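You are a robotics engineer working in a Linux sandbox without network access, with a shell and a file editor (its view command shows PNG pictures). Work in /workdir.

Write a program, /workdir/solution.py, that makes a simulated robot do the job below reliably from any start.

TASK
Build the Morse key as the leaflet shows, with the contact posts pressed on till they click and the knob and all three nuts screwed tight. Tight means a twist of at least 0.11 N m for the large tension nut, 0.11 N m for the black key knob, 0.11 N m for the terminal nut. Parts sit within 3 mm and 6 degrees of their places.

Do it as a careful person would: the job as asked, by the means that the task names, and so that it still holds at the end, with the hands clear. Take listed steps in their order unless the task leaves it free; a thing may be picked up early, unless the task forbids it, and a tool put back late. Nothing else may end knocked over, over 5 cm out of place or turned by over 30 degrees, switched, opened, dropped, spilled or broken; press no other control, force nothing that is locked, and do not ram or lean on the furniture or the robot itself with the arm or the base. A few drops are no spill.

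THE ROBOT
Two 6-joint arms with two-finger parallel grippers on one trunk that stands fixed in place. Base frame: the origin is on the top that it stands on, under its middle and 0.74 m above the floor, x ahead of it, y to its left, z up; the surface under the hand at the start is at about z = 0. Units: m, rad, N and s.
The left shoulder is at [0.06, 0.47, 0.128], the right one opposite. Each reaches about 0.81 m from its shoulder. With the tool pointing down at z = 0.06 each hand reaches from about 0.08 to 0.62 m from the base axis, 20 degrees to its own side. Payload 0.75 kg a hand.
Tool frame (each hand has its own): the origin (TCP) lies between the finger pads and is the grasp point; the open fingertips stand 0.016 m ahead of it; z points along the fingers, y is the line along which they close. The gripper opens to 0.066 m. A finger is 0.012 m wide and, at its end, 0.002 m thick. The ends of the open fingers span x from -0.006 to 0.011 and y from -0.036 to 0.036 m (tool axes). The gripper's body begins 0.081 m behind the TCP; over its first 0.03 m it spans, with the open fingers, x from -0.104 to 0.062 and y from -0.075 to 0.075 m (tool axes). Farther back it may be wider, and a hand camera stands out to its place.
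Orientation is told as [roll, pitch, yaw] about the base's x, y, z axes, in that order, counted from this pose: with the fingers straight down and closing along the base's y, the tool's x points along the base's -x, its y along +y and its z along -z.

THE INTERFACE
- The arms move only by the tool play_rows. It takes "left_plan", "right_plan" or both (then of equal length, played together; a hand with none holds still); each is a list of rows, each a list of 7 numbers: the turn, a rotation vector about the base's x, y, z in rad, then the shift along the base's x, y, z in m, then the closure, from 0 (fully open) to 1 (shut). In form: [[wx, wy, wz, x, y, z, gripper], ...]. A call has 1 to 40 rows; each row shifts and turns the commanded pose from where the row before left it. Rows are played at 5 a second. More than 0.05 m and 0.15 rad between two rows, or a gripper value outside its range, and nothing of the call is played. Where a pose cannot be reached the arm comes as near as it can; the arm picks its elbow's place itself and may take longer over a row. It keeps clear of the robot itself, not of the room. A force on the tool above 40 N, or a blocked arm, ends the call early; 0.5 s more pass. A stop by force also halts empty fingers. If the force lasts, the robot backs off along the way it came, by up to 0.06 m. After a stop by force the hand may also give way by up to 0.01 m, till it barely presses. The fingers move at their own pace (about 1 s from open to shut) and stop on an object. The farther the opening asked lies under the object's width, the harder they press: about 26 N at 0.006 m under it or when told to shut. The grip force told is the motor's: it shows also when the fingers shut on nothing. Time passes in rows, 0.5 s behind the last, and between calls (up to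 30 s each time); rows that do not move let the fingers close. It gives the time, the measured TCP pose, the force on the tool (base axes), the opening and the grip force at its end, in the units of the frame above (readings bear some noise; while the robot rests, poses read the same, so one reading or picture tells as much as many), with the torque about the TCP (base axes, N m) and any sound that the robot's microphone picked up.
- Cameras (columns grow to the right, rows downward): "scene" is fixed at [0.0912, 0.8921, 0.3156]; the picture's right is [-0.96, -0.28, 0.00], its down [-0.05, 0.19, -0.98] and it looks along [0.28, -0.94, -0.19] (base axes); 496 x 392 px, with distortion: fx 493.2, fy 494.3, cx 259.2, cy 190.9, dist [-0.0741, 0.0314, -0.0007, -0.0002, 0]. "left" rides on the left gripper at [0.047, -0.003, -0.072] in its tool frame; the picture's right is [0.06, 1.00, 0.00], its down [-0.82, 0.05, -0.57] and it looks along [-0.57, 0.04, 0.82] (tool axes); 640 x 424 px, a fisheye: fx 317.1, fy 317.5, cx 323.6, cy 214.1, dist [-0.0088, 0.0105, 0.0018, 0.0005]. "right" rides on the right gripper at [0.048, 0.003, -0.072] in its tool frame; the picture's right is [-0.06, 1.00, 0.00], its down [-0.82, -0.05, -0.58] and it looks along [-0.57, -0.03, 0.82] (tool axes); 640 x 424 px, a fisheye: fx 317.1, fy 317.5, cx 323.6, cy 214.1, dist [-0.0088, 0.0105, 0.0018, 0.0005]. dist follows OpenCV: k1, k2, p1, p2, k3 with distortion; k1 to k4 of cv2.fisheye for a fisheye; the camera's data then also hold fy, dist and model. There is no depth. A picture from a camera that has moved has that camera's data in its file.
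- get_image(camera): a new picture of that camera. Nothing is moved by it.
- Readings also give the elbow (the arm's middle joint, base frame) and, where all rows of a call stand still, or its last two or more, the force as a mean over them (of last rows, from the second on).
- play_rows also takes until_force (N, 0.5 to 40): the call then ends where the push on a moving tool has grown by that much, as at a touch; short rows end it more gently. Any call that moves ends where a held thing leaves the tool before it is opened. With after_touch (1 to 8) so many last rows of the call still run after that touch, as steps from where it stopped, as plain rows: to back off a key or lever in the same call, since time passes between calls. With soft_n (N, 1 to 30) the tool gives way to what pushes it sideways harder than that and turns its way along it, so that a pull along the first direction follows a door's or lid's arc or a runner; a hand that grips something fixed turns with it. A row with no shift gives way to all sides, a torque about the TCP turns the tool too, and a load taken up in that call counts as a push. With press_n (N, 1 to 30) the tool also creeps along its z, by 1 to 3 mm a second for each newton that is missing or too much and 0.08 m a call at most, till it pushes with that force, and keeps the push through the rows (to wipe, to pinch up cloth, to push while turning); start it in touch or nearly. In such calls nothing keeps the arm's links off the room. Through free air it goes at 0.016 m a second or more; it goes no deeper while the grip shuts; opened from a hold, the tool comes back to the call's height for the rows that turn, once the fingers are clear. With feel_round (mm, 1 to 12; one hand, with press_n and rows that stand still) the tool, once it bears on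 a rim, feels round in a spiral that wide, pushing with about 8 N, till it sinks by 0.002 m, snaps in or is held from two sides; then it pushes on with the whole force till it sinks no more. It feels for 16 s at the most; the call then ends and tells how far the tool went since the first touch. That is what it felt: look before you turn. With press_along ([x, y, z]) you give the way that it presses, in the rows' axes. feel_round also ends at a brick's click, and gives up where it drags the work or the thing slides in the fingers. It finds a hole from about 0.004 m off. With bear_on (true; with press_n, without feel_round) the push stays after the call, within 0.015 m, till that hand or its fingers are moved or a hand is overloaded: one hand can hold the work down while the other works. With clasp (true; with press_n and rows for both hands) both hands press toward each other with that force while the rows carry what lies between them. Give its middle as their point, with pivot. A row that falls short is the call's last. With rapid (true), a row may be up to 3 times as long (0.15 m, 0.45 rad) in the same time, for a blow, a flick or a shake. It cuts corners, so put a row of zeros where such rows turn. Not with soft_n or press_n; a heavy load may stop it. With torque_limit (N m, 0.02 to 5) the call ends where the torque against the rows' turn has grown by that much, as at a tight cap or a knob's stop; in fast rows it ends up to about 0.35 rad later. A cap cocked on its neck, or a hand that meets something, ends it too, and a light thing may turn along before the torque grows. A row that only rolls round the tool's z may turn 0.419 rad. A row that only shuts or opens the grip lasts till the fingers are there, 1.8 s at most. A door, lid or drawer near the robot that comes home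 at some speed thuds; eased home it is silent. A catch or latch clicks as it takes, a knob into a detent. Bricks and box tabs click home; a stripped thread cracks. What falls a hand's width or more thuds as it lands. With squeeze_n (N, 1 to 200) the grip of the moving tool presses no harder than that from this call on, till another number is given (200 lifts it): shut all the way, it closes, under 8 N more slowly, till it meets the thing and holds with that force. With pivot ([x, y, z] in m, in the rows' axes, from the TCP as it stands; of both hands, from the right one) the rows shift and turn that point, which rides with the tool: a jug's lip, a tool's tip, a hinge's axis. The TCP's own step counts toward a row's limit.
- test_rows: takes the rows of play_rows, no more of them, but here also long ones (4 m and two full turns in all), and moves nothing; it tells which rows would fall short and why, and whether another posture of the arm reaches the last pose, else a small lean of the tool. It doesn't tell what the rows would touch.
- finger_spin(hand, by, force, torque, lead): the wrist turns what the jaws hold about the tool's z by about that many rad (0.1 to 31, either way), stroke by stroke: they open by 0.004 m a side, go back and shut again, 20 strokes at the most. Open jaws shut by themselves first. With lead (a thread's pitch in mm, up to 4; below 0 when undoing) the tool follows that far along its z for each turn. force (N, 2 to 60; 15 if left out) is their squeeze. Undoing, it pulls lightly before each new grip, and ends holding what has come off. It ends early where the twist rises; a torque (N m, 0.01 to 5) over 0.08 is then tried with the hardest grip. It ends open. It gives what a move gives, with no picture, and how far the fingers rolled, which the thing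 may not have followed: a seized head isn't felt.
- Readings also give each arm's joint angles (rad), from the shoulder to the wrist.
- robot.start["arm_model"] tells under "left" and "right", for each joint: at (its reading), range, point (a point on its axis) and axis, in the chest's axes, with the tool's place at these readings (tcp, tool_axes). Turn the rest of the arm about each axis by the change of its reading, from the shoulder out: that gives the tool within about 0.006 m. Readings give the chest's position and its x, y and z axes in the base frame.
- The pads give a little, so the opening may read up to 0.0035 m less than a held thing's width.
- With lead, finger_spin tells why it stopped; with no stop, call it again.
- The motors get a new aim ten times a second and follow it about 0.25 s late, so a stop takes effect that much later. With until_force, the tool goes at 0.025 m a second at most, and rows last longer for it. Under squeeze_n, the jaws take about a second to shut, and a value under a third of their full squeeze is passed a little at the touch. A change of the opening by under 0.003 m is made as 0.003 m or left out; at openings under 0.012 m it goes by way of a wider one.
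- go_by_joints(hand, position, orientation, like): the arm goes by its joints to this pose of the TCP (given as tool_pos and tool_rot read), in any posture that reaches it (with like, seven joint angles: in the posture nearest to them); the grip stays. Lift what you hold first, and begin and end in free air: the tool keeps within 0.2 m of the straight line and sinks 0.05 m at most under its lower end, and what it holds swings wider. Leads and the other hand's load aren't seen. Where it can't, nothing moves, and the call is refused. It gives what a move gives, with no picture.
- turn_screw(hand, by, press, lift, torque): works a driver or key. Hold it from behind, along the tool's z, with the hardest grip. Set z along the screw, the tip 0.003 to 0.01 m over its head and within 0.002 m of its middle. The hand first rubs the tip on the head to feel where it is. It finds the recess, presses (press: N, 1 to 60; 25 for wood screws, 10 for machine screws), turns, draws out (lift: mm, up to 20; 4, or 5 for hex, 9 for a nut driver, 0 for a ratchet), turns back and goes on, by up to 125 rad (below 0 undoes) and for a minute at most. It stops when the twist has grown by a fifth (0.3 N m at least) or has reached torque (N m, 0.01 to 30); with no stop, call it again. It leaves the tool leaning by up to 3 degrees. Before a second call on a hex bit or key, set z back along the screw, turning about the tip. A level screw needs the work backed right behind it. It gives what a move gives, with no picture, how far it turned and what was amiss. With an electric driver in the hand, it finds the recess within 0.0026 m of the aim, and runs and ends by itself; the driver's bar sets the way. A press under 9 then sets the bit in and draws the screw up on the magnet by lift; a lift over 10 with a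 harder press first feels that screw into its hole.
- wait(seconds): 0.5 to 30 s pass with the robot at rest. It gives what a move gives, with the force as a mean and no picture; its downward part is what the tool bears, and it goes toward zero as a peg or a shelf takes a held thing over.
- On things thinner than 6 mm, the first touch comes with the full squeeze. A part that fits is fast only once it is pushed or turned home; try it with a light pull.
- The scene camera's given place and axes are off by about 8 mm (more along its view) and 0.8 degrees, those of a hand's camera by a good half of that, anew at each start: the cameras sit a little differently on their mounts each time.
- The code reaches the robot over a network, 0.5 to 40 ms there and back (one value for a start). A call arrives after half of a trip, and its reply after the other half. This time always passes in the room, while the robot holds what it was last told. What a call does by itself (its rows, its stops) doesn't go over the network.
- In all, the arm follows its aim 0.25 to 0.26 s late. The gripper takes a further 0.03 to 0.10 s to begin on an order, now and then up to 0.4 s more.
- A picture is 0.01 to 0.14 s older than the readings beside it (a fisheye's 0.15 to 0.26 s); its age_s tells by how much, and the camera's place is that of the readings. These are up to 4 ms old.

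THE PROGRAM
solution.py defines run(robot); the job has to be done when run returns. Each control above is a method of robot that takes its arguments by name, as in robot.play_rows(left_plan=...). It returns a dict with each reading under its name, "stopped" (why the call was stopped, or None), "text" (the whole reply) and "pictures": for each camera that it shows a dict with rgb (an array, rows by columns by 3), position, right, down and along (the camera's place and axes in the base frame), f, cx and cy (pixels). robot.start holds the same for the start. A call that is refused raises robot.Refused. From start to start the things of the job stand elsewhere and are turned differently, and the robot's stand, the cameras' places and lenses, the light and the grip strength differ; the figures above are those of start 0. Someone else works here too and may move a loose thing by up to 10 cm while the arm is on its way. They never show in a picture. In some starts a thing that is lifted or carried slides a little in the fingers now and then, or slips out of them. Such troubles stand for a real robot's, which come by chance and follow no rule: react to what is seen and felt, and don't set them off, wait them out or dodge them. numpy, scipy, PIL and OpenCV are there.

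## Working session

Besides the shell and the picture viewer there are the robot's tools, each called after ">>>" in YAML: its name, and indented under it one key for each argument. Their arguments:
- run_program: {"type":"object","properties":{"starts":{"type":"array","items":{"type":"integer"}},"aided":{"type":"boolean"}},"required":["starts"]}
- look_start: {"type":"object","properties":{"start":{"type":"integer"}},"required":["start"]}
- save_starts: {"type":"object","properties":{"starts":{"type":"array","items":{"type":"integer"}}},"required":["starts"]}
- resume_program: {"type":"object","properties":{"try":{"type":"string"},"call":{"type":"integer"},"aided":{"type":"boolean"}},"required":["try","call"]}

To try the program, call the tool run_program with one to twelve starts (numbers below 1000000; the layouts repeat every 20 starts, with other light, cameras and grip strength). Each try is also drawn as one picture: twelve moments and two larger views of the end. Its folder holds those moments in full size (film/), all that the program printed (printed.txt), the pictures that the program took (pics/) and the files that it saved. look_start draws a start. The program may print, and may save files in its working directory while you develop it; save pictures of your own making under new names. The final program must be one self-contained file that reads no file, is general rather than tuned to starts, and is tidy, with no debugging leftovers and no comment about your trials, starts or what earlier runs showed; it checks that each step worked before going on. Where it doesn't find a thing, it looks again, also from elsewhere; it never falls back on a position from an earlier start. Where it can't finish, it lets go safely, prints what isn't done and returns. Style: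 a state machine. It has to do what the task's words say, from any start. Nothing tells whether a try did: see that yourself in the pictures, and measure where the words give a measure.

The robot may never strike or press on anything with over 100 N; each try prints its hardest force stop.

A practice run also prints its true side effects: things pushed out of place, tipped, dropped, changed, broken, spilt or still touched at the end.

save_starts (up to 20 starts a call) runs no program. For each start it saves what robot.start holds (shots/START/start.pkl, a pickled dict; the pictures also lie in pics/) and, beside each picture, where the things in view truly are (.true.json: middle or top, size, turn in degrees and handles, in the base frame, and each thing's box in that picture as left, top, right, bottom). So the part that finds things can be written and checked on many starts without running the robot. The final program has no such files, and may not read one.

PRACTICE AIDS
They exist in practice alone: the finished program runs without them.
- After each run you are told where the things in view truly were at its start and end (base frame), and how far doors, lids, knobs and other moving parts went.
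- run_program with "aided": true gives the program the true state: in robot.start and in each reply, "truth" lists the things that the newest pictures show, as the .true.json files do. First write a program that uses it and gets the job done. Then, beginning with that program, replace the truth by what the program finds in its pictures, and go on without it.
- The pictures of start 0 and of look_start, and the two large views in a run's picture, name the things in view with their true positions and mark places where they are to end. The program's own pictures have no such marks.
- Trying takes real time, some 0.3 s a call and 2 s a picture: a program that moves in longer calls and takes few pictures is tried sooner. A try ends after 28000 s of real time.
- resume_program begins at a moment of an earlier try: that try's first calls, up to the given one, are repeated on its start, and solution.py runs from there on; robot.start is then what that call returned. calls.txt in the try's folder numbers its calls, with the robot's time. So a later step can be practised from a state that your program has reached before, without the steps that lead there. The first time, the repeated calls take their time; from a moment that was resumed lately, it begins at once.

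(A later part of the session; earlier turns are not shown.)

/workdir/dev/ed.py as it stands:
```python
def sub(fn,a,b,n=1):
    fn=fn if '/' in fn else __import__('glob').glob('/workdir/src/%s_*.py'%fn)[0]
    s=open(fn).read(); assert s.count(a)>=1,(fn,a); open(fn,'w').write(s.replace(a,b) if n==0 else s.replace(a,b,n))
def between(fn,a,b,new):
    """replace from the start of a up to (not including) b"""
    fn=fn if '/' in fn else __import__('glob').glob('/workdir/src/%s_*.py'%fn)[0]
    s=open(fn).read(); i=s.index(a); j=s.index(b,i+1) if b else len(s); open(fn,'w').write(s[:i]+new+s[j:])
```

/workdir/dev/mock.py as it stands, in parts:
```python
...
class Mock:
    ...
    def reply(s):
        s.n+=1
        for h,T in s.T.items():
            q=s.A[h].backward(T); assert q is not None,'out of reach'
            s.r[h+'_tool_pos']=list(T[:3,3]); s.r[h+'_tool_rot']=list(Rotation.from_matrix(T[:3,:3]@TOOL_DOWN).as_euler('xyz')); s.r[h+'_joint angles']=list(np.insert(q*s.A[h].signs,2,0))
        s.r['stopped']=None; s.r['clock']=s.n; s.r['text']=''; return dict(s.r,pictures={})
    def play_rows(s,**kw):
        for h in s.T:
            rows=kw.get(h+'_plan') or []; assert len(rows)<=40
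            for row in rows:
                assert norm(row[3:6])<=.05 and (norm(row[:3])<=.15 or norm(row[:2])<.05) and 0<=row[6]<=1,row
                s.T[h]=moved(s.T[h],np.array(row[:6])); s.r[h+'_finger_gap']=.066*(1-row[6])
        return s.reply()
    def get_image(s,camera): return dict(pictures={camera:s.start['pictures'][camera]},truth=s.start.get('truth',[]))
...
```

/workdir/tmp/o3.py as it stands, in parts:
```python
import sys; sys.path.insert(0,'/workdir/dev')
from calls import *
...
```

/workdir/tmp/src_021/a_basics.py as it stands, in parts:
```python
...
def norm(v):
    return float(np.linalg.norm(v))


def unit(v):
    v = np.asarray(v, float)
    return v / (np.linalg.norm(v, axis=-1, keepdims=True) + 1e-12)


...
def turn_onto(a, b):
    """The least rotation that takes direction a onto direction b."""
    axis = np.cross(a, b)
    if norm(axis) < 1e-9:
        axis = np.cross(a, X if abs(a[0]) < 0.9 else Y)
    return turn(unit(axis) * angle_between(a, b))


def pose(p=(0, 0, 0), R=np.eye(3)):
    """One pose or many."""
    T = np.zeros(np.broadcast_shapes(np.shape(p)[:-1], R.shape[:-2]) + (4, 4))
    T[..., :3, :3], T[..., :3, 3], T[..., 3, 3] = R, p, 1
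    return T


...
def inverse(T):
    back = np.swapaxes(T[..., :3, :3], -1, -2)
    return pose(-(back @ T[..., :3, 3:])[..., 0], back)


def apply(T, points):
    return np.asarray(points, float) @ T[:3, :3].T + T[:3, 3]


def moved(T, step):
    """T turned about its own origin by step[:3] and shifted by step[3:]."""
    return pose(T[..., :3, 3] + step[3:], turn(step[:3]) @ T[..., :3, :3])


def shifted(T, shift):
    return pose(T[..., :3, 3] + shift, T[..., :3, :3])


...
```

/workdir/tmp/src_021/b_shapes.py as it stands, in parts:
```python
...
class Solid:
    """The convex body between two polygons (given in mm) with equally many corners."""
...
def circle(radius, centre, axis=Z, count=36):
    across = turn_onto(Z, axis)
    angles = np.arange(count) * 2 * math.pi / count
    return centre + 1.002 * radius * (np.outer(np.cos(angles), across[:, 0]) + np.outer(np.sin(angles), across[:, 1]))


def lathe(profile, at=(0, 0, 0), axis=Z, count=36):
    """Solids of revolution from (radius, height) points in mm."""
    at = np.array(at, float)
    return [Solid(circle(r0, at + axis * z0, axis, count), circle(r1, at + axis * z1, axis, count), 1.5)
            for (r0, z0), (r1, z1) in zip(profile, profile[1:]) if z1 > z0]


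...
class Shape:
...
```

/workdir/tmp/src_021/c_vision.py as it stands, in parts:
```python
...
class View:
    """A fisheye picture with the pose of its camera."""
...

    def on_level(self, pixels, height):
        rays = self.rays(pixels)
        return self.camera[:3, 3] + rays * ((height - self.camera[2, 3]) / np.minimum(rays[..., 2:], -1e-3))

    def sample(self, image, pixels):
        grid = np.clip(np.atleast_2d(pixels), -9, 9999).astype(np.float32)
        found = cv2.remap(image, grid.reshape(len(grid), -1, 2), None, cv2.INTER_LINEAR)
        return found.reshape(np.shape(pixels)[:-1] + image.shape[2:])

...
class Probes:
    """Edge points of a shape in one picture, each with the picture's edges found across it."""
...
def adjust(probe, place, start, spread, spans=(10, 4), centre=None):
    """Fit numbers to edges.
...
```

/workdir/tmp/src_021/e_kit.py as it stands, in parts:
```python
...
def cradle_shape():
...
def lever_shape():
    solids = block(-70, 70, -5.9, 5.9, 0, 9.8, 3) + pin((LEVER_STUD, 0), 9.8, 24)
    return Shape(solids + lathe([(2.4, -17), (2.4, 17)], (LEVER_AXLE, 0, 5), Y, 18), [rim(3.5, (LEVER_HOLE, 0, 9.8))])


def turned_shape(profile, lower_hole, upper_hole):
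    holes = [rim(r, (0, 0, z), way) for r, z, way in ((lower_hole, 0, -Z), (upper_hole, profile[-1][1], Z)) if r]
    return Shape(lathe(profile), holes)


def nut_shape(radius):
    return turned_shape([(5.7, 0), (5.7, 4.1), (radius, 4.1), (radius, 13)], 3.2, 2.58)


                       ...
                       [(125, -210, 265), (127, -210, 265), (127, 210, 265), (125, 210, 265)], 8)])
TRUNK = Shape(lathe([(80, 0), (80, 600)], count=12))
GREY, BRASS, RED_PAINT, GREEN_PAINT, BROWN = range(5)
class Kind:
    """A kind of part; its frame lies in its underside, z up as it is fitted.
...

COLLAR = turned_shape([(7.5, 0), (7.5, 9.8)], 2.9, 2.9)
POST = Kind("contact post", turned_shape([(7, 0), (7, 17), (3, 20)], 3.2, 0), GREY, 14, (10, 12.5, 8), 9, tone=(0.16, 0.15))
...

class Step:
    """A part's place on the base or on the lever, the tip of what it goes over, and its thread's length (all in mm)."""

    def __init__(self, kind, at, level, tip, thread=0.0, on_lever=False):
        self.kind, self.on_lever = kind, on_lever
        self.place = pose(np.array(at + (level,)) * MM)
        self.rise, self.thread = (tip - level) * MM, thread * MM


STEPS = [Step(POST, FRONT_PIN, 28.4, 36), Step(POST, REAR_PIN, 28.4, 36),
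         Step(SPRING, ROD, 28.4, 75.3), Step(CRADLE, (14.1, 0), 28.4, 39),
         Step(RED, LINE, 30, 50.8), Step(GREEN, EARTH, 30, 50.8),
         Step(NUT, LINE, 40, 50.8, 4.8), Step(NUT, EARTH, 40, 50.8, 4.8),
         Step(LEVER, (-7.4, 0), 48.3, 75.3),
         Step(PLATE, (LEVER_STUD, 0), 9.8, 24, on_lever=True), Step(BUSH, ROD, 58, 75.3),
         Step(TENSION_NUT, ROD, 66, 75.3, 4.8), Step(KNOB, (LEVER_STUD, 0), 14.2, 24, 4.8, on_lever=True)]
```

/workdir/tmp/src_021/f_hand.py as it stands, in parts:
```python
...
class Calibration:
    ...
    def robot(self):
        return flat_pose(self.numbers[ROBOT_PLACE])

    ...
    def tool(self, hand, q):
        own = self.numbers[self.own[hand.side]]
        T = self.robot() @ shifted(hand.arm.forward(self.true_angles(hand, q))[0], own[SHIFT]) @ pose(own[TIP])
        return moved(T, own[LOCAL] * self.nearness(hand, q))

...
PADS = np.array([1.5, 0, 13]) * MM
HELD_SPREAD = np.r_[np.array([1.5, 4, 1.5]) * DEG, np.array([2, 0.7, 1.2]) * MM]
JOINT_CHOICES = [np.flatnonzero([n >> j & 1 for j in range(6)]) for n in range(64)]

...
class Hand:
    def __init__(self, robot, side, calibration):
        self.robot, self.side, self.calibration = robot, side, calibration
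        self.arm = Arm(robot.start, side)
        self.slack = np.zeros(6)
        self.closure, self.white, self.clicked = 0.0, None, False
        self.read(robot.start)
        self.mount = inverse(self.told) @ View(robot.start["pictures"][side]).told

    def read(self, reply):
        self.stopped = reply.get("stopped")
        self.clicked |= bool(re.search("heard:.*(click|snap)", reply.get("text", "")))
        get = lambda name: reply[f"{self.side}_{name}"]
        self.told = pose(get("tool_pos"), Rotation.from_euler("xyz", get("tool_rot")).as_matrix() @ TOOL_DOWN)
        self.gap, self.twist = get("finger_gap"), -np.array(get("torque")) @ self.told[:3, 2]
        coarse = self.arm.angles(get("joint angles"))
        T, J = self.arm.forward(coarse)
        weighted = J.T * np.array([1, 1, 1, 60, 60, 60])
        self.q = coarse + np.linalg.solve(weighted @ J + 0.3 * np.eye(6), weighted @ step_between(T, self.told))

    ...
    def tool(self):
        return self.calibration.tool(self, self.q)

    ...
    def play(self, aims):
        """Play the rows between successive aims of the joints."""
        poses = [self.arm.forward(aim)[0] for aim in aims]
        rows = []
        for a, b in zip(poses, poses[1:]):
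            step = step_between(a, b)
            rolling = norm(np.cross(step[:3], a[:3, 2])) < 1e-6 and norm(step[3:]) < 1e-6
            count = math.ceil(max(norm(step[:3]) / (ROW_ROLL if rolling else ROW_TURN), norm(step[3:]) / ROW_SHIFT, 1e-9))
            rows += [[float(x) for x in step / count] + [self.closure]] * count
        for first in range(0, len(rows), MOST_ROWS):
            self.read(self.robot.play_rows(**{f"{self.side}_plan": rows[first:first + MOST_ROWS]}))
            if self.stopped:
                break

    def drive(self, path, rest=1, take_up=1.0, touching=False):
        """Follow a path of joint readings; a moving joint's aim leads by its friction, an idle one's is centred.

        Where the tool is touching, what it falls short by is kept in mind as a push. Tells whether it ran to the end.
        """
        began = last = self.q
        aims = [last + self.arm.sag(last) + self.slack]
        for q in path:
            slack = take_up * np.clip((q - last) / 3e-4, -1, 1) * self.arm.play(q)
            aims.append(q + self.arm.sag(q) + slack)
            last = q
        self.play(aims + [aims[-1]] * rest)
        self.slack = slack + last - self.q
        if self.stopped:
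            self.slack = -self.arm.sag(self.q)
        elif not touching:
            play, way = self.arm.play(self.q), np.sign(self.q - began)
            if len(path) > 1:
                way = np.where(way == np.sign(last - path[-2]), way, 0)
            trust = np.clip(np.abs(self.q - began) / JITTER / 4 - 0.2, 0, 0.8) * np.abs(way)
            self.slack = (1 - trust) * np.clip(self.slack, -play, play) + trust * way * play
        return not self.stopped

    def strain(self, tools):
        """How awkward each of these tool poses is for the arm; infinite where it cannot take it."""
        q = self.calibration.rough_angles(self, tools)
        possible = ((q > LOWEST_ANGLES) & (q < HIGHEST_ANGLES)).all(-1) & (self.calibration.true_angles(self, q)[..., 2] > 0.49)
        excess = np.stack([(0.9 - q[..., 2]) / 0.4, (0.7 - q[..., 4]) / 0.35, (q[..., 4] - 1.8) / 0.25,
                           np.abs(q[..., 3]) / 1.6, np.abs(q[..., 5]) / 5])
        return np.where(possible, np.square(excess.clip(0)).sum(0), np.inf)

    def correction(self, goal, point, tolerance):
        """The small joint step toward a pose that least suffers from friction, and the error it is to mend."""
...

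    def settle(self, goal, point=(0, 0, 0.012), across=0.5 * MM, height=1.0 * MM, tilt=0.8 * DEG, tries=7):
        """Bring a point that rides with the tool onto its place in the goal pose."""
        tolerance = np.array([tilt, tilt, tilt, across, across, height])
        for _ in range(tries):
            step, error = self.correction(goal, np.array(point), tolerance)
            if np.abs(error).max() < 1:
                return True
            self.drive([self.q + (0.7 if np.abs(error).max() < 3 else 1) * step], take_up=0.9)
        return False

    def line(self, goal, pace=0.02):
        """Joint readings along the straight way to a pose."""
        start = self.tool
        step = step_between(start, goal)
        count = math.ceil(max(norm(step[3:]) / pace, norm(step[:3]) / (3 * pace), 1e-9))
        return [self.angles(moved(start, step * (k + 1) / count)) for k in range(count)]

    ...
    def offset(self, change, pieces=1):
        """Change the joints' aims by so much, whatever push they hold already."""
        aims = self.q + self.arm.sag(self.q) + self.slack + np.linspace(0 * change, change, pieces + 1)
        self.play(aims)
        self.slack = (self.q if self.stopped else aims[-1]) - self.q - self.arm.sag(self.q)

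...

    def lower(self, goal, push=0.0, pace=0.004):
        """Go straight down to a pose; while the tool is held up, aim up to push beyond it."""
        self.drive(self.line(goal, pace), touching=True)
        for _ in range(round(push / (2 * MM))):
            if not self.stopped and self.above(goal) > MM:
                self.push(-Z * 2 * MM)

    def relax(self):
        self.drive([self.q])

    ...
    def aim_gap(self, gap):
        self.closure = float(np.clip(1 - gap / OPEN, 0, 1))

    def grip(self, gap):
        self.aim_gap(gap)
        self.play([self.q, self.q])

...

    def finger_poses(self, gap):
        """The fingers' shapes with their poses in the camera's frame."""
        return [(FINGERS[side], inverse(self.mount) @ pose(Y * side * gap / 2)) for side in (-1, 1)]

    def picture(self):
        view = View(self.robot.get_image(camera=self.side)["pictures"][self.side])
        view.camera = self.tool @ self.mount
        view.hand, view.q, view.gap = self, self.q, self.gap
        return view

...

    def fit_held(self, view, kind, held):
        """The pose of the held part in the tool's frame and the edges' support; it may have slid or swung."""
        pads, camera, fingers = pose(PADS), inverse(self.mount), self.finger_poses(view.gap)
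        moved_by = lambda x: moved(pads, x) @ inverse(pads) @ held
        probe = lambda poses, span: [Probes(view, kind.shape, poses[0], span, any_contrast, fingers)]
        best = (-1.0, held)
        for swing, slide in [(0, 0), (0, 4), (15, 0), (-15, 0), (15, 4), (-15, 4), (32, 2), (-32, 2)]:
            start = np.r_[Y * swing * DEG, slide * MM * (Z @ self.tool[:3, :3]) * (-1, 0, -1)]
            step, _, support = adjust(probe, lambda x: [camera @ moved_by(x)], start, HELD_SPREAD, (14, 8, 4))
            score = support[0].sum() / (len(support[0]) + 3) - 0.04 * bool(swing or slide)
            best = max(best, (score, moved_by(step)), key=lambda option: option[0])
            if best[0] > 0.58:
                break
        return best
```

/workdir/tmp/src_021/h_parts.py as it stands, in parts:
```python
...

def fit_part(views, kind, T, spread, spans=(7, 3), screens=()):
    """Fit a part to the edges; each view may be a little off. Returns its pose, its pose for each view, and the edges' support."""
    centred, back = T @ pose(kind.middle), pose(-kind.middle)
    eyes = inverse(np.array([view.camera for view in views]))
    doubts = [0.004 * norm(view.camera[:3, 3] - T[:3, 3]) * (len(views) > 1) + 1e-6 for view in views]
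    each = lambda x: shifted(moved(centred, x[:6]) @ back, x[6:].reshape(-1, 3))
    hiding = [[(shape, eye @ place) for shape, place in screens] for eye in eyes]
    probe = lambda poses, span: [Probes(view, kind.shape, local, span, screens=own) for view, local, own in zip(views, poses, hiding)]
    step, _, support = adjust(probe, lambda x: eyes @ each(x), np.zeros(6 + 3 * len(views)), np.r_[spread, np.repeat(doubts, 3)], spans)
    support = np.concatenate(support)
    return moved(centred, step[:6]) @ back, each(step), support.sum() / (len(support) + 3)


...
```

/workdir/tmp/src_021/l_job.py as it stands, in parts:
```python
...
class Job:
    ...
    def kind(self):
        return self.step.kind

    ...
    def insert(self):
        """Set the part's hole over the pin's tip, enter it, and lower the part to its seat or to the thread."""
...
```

```bash
cd /workdir; cat > tmp/e1.py <<'EOF'
import sys; sys.path.insert(0,'/workdir/dev')
from ed import *
# ---- kit
sub('e','''    return turned_shape([(5.7, 0), (5.7, 4.1), (radius, 4.1), (radius, 13)], 3.2, 2.58)''','''    return turned_shape([(5.85, 0), (5.85, 4.1), (radius, 4.1), (radius, 13)], 3.2, 2.58)''')
sub('e','''TRUNK = Shape(lathe([(80, 0), (80, 600)], count=12))''','''TRUNK = Shape([Solid(circle(80, 0 * Z, count=12), circle(80, 600 * Z, count=12), 20)])
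SHOULDER = Shape([Solid(circle(105, 0 * Z, count=12), circle(105, 300 * Z, count=12), 20)])''')
between('e','COLLAR = turned_shape','\n\nclass Step','''COLLAR = turned_shape([(7.45, 0), (7.45, 9.8)], 2.7, 2.7)
POST = Kind("contact post", turned_shape([(7.05, 0), (7.05, 17), (3, 20)], 3.2, 0), GREY, 14, (10, 12.5, 8),
            most_lean=9, tone=(0.16, 0.15))
SPRING = Kind("coil spring", turned_shape([(5.77, 0), (5.77, 20)], 4.3, 4.3), GREY, 12, (11, 14, 8),
              two_way=True, tone=(0.13, -0.2))
CRADLE = Kind("brass bearing cradle", cradle_shape(), BRASS, 30, (19, 22), round_=False)
RED = Kind("red collar", COLLAR, RED_PAINT, 15, (5.8, 7.3), two_way=True)
GREEN = Kind("green collar", COLLAR, GREEN_PAINT, 15, (5.8, 7.3), two_way=True)
NUT = Kind("terminal nut", nut_shape(8.35), GREY, 16.7, (8.6, 10.3), tone=(0.16, 0.15))
LEVER = Kind("brass key lever", lever_shape(), BRASS, 12, (6, 8), round_=False)
PLATE = Kind("brown finger plate", turned_shape([(20, 0), (20, 4.3)], 2.85, 2.85), BROWN, 40, (2, 4.7), two_way=True)
BUSH = Kind("white bush", turned_shape([(8.05, 0), (8.05, 7.8)], 2.65, 2.65), GREY, 16, (5.4, 6.6),
            two_way=True, tone=(0.09, 0.3))
KNOB = Kind("black key knob", turned_shape([(7.1, 0), (7.1, 11), (13.75, 13.8), (13.75, 22.8), (9.9, 26.7), (1, 28.3)], 3, 0),
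            GREY, 27.5, (18.5, 20.5), tone=(0.17, -0.7))
TENSION_NUT = Kind("large tension nut", nut_shape(10.78), BRASS, 21.5, (8.6, 10.3))
LEVER_WITH_PLATE = Kind("lever with plate", Shape(LEVER.shape.solids + lathe([(20, 9.8), (20, 14.1)], (LEVER_STUD, 0, 0))),
                        BRASS, 12, (6,), round_=False)
''')
between('e','class Step:',None,'''class Step:
    """A part's place on the base, the tip of what it goes over, and its thread's length (all in mm)."""

    def __init__(self, kind, at, level, tip, thread=0.0):
        self.kind, self.with_lever = kind, kind in (LEVER, PLATE, KNOB)
        self.place = pose(np.array(at + (level,)) * MM)
        self.rise, self.thread = (tip - level) * MM, thread * MM


LEVER_PLACE, KEY_STUD = (-7.4, 0), (-7.4 + LEVER_STUD, 0)
STEPS = [Step(POST, FRONT_PIN, 28.4, 36), Step(POST, REAR_PIN, 28.4, 36),
         Step(SPRING, ROD, 28.4, 75.3), Step(CRADLE, (14.1, 0), 28.4, 39),
         Step(RED, LINE, 30, 50.8), Step(GREEN, EARTH, 30, 50.8),
         Step(NUT, LINE, 40, 50.8, 4.8), Step(NUT, EARTH, 40, 50.8, 4.8),
         Step(LEVER, LEVER_PLACE, 48.3, 75.3),
         Step(PLATE, KEY_STUD, 58.1, 72.3), Step(BUSH, ROD, 58, 75.3),
         Step(TENSION_NUT, ROD, 66, 75.3, 4.8), Step(KNOB, KEY_STUD, 62.5, 72.3, 4.8)]
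''')
between('c','    def on_level','    def sample','')
# ---- hand
sub('f','''HELD_SPREAD = np.r_[np.array([1.5, 4, 1.5]) * DEG, np.array([2, 0.7, 1.2]) * MM]
''','''HELD_SPREAD = np.r_[np.array([1.5, 4, 1.5]) * DEG, np.array([0.6, 0.7, 0.6, 2, 1.5]) * MM]
TOUCH = 12.0
''')
sub('f','''        self.closure, self.white, self.clicked = 0.0, None, False
''','''        self.closure, self.white, self.clicked, self.resting = 0.0, None, False, True
''')
between('f','    def read(self, reply):','        coarse = ','''    def listen(self, reply):
        self.clicked |= bool(re.search("heard:.*(click|snap)", reply.get("text", "")))
        return reply

    def read(self, reply):
        get = lambda name: reply[f"{self.side}_{name}"]
        self.stopped, self.gap, self.lift = reply.get("stopped"), get("finger_gap"), get("ft_force")[2]
        self.told = pose(get("tool_pos"), Rotation.from_euler("xyz", get("tool_rot")).as_matrix() @ TOOL_DOWN)
        self.twist = -np.array(get("torque")) @ self.told[:3, 2]
''')
sub('f','''            self.read(self.robot.play_rows(**{f"{self.side}_plan": rows[first:first + MOST_ROWS]}))
            if self.stopped:
                break
''','''            self.read(self.listen(self.robot.play_rows(**{f"{self.side}_plan": rows[first:first + MOST_ROWS]})))
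            if self.stopped:
                break
        self.resting = not self.stopped and norm(np.array(rows)[-2:, :6]) < 1e-6
''')
sub('f','        elif not touching:\n','        elif not touching and self.lift < TOUCH:\n')
sub('f','np.stack([(0.9 - q[..., 2]) / 0.4,','np.stack([(0.95 - q[..., 2]) / 0.13,')
between('f','    def settle(','    def line(','''    def settle(self, goal, point, across=0.5 * MM, height=1.0 * MM, tilt=0.8 * DEG, tries=7):
        """Bring a point that rides with the tool onto its place in the goal pose; returns how far off it stays."""
        tolerance = np.array([tilt, tilt, tilt, across, across, height])
        for _ in range(tries):
            step, error = self.correction(goal, point, tolerance)
            if np.abs(error).max() < 1:
                break
            self.drive([self.q + (0.7 if np.abs(error).max() < 3 else 1) * step], take_up=0.9)
            if self.stopped or self.lift > TOUCH + 2:
                self.relax()
                break
        return norm(apply(goal, point) - apply(self.tool, point))

''')
between('f','    def lower(','        for _ in range(round(push','''    def lower(self, goal, push=0.0, pace=0.004, sway=0.0):
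        """Go straight down to a pose, rolling to and fro by sway; while the tool is held up, aim up to push beyond it."""
        path = np.array(self.line(goal, pace))
        to_go = np.arange(len(path))[::-1]
        path[:, 5] += sway * np.sin(to_go * math.pi / 3) * np.minimum(1, to_go / 6)
        self.drive(path, touching=True)
''')
between('f','    def grip(self','    def finger_poses','''    def pause(self):
        self.offset(np.zeros(6))

    def grip(self, gap):
        self.aim_gap(gap)
        self.pause()

    def holds(self, kind, give=0.0045):
        return self.closure == 1 and -give < self.gap - kind.width < 0.0025

''')
sub('f','''        view = View(self.robot.get_image(camera=self.side)["pictures"][self.side])
''','''        """Pictures lag behind the readings, so the hand has to be at rest for one."""
        if not self.resting:
            self.pause()
        view = View(self.listen(self.robot.get_image(camera=self.side))["pictures"][self.side])
''')
between('f','    def fit_held(',None,'''    def fit_held(self, view, kind, held):
        """The edges' support and the pose of the held part in the tool's frame; it may have slid down or swung."""
        pads, camera, fingers = pose(PADS), inverse(self.mount), self.finger_poses(view.gap)
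        down, sight = -self.tool[2, :3] * (1, 0, 1), unit(apply(held, kind.middle) - self.mount[:3, 3])
        moved_by = lambda x: shifted(moved(pads, x[:6]), x[6] * down) @ inverse(pads) @ held
        place = lambda x: [camera @ shifted(moved_by(x), x[7] * sight)]
        probe = lambda poses, span: [Probes(view, kind.shape, poses[0], span, any_contrast, fingers)]
        best = (-1.0, held)
        for swing, slide in [(0, 0), (0, 4), (15, 0), (-15, 0), (15, 4), (-15, 4), (32, 2), (-32, 2)]:
            start = np.r_[Y * swing * DEG, 0, 0, 0, slide * MM, 0]
            step, _, support = adjust(probe, place, start, HELD_SPREAD, (14, 8, 4))
            score = support[0].sum() / (len(support[0]) + 3) - 0.04 * bool(swing or slide)
            best = max(best, (score, moved_by(step)), key=lambda option: option[0])
            if best[0] > 0.58:
                break
        return best
''')
# ---- parts
between('h','def fit_part(','\n\nFLAT =','''def fit_part(views, kind, T, spread, spans=(7, 3), screens=(), centre=None):
    """Fit a part to the edges, starting from T or from a step away from it; each view may be a little off, most in depth.

    Returns the part's pose, its pose for each view, and the edges' support.
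    """
    centred, back = T @ pose(kind.middle), pose(-kind.middle)
    eyes = inverse(np.array([view.camera for view in views]))
    sights = [centred[:3, 3] - view.camera[:3, 3] for view in views]
    frames = np.array([norm(sight) * turn_onto(Z, unit(sight)) for sight in sights])
    sideways = 0.004 if len(views) > 1 else 1e-5
    each = lambda x: shifted(moved(centred, x[:6]) @ back, (frames @ x[6:].reshape(-1, 3, 1))[..., 0])
    hiding = [[(shape, eye @ place) for shape, place in screens] for eye in eyes]
    probe = lambda poses, span: [Probes(view, kind.shape, local, span, screens=own)
                                 for view, local, own in zip(views, poses, hiding)]
    spread = np.r_[spread, [sideways, sideways, 0.012] * len(views)]
    first = np.r_[np.zeros(6) if centre is None else centre, np.zeros(3 * len(views))]
    step, _, support = adjust(probe, lambda x: eyes @ each(x), first, spread, spans, 0 * first)
    support = np.concatenate(support)
    return moved(centred, step[:6]) @ back, each(step), support.sum() / (len(support) + 3)
''')
sub('h','screens=(), centre=None):','screens=(), start=np.zeros(6)):')
sub('h','np.r_[np.zeros(6) if centre is None else centre, np.zeros(3 * len(views))]','np.r_[start, np.zeros(3 * len(views))]')
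sub('h','starting from T or from a step away from it;','expected at T and first tried a step from there;')
# ---- plan
sub('j','< 0.55)','< 0.63)')
EOF
python tmp/e1.py; sed -i 's/^CONST=/KINDS=[POST,SPRING,CRADLE,RED,GREEN,NUT,LEVER,PLATE,BUSH,KNOB,TENSION_NUT]\nCONST=/' dev/harness.py; python tmp/o3.py
```

```text
red dz 0.08 +- 0.47 n8 2.7 9.8 far -0.09(47); 2.7 9.8 near -0.25(45); 7 0 side -0.17(89); 7.4 -0.0 near -0.07(109); 7.4 9.8 far 0.10(123); 7.4 9.8 near 0.04(120)
nut dz 0.06 +- 0.43 n19 2.6 13.0 far 0.01(114); 2.6 13.0 near 0.01(114); 5.8 -0.0 near 0.14(92); 8 0 side -0.12(170); 8.3 4.1 near -0.04(238); 8.3 13.0 far 0.03(287); 8.3 13.0 near 0.04(288)
spring dz -3.04 +- 3.72 n19 4.3 20.0 far -0.10(89); 4.3 20.0 near 0.06(96); 5.8 -0.0 near -0.17(217); 5.8 20.0 far -0.14(214); 5.8 20.0 near 0.00(256); 6 0 side -0.07(361)
post dz 0.23 +- 1.46 n13 3.0 20.0 far 0.03(181); 3.0 20.0 near 0.00(174); 7.0 0.0 near 0.01(142); 7 0 side -0.09(194); 7.0 17.0 far 0.01(351); 7.0 17.0 near 0.04(375)
bush dz 0.42 +- 0.47 n12 2.7 7.8 far -0.10(70); 2.7 7.8 near -0.32(65); 8.0 -0.0 near -0.02(150); 8 0 side -0.17(90); 8.0 7.8 far 0.14(184); 8.0 7.8 near -0.00(183)
tnut dz 0.70 +- 2.06 n9 2.6 13.0 far -0.01(49); 2.6 13.0 near 0.02(51); 10.8 4.1 near -0.01(113); 10.8 13.0 far 0.00(126); 10.8 13.0 near 0.08(124); 11 0 side 0.01(84)
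knob dz 0.73 +- 1.97 n8 7.1 -0.0 near 0.23(27); 9.9 26.7 far 0.26(202); 9.9 26.7 near 0.08(207); 13.7 13.8 near 0.10(399); 13.7 22.8 far 0.23(413); 13.7 22.8 near 0.24(439); 14 0 side 0.08(76)
```

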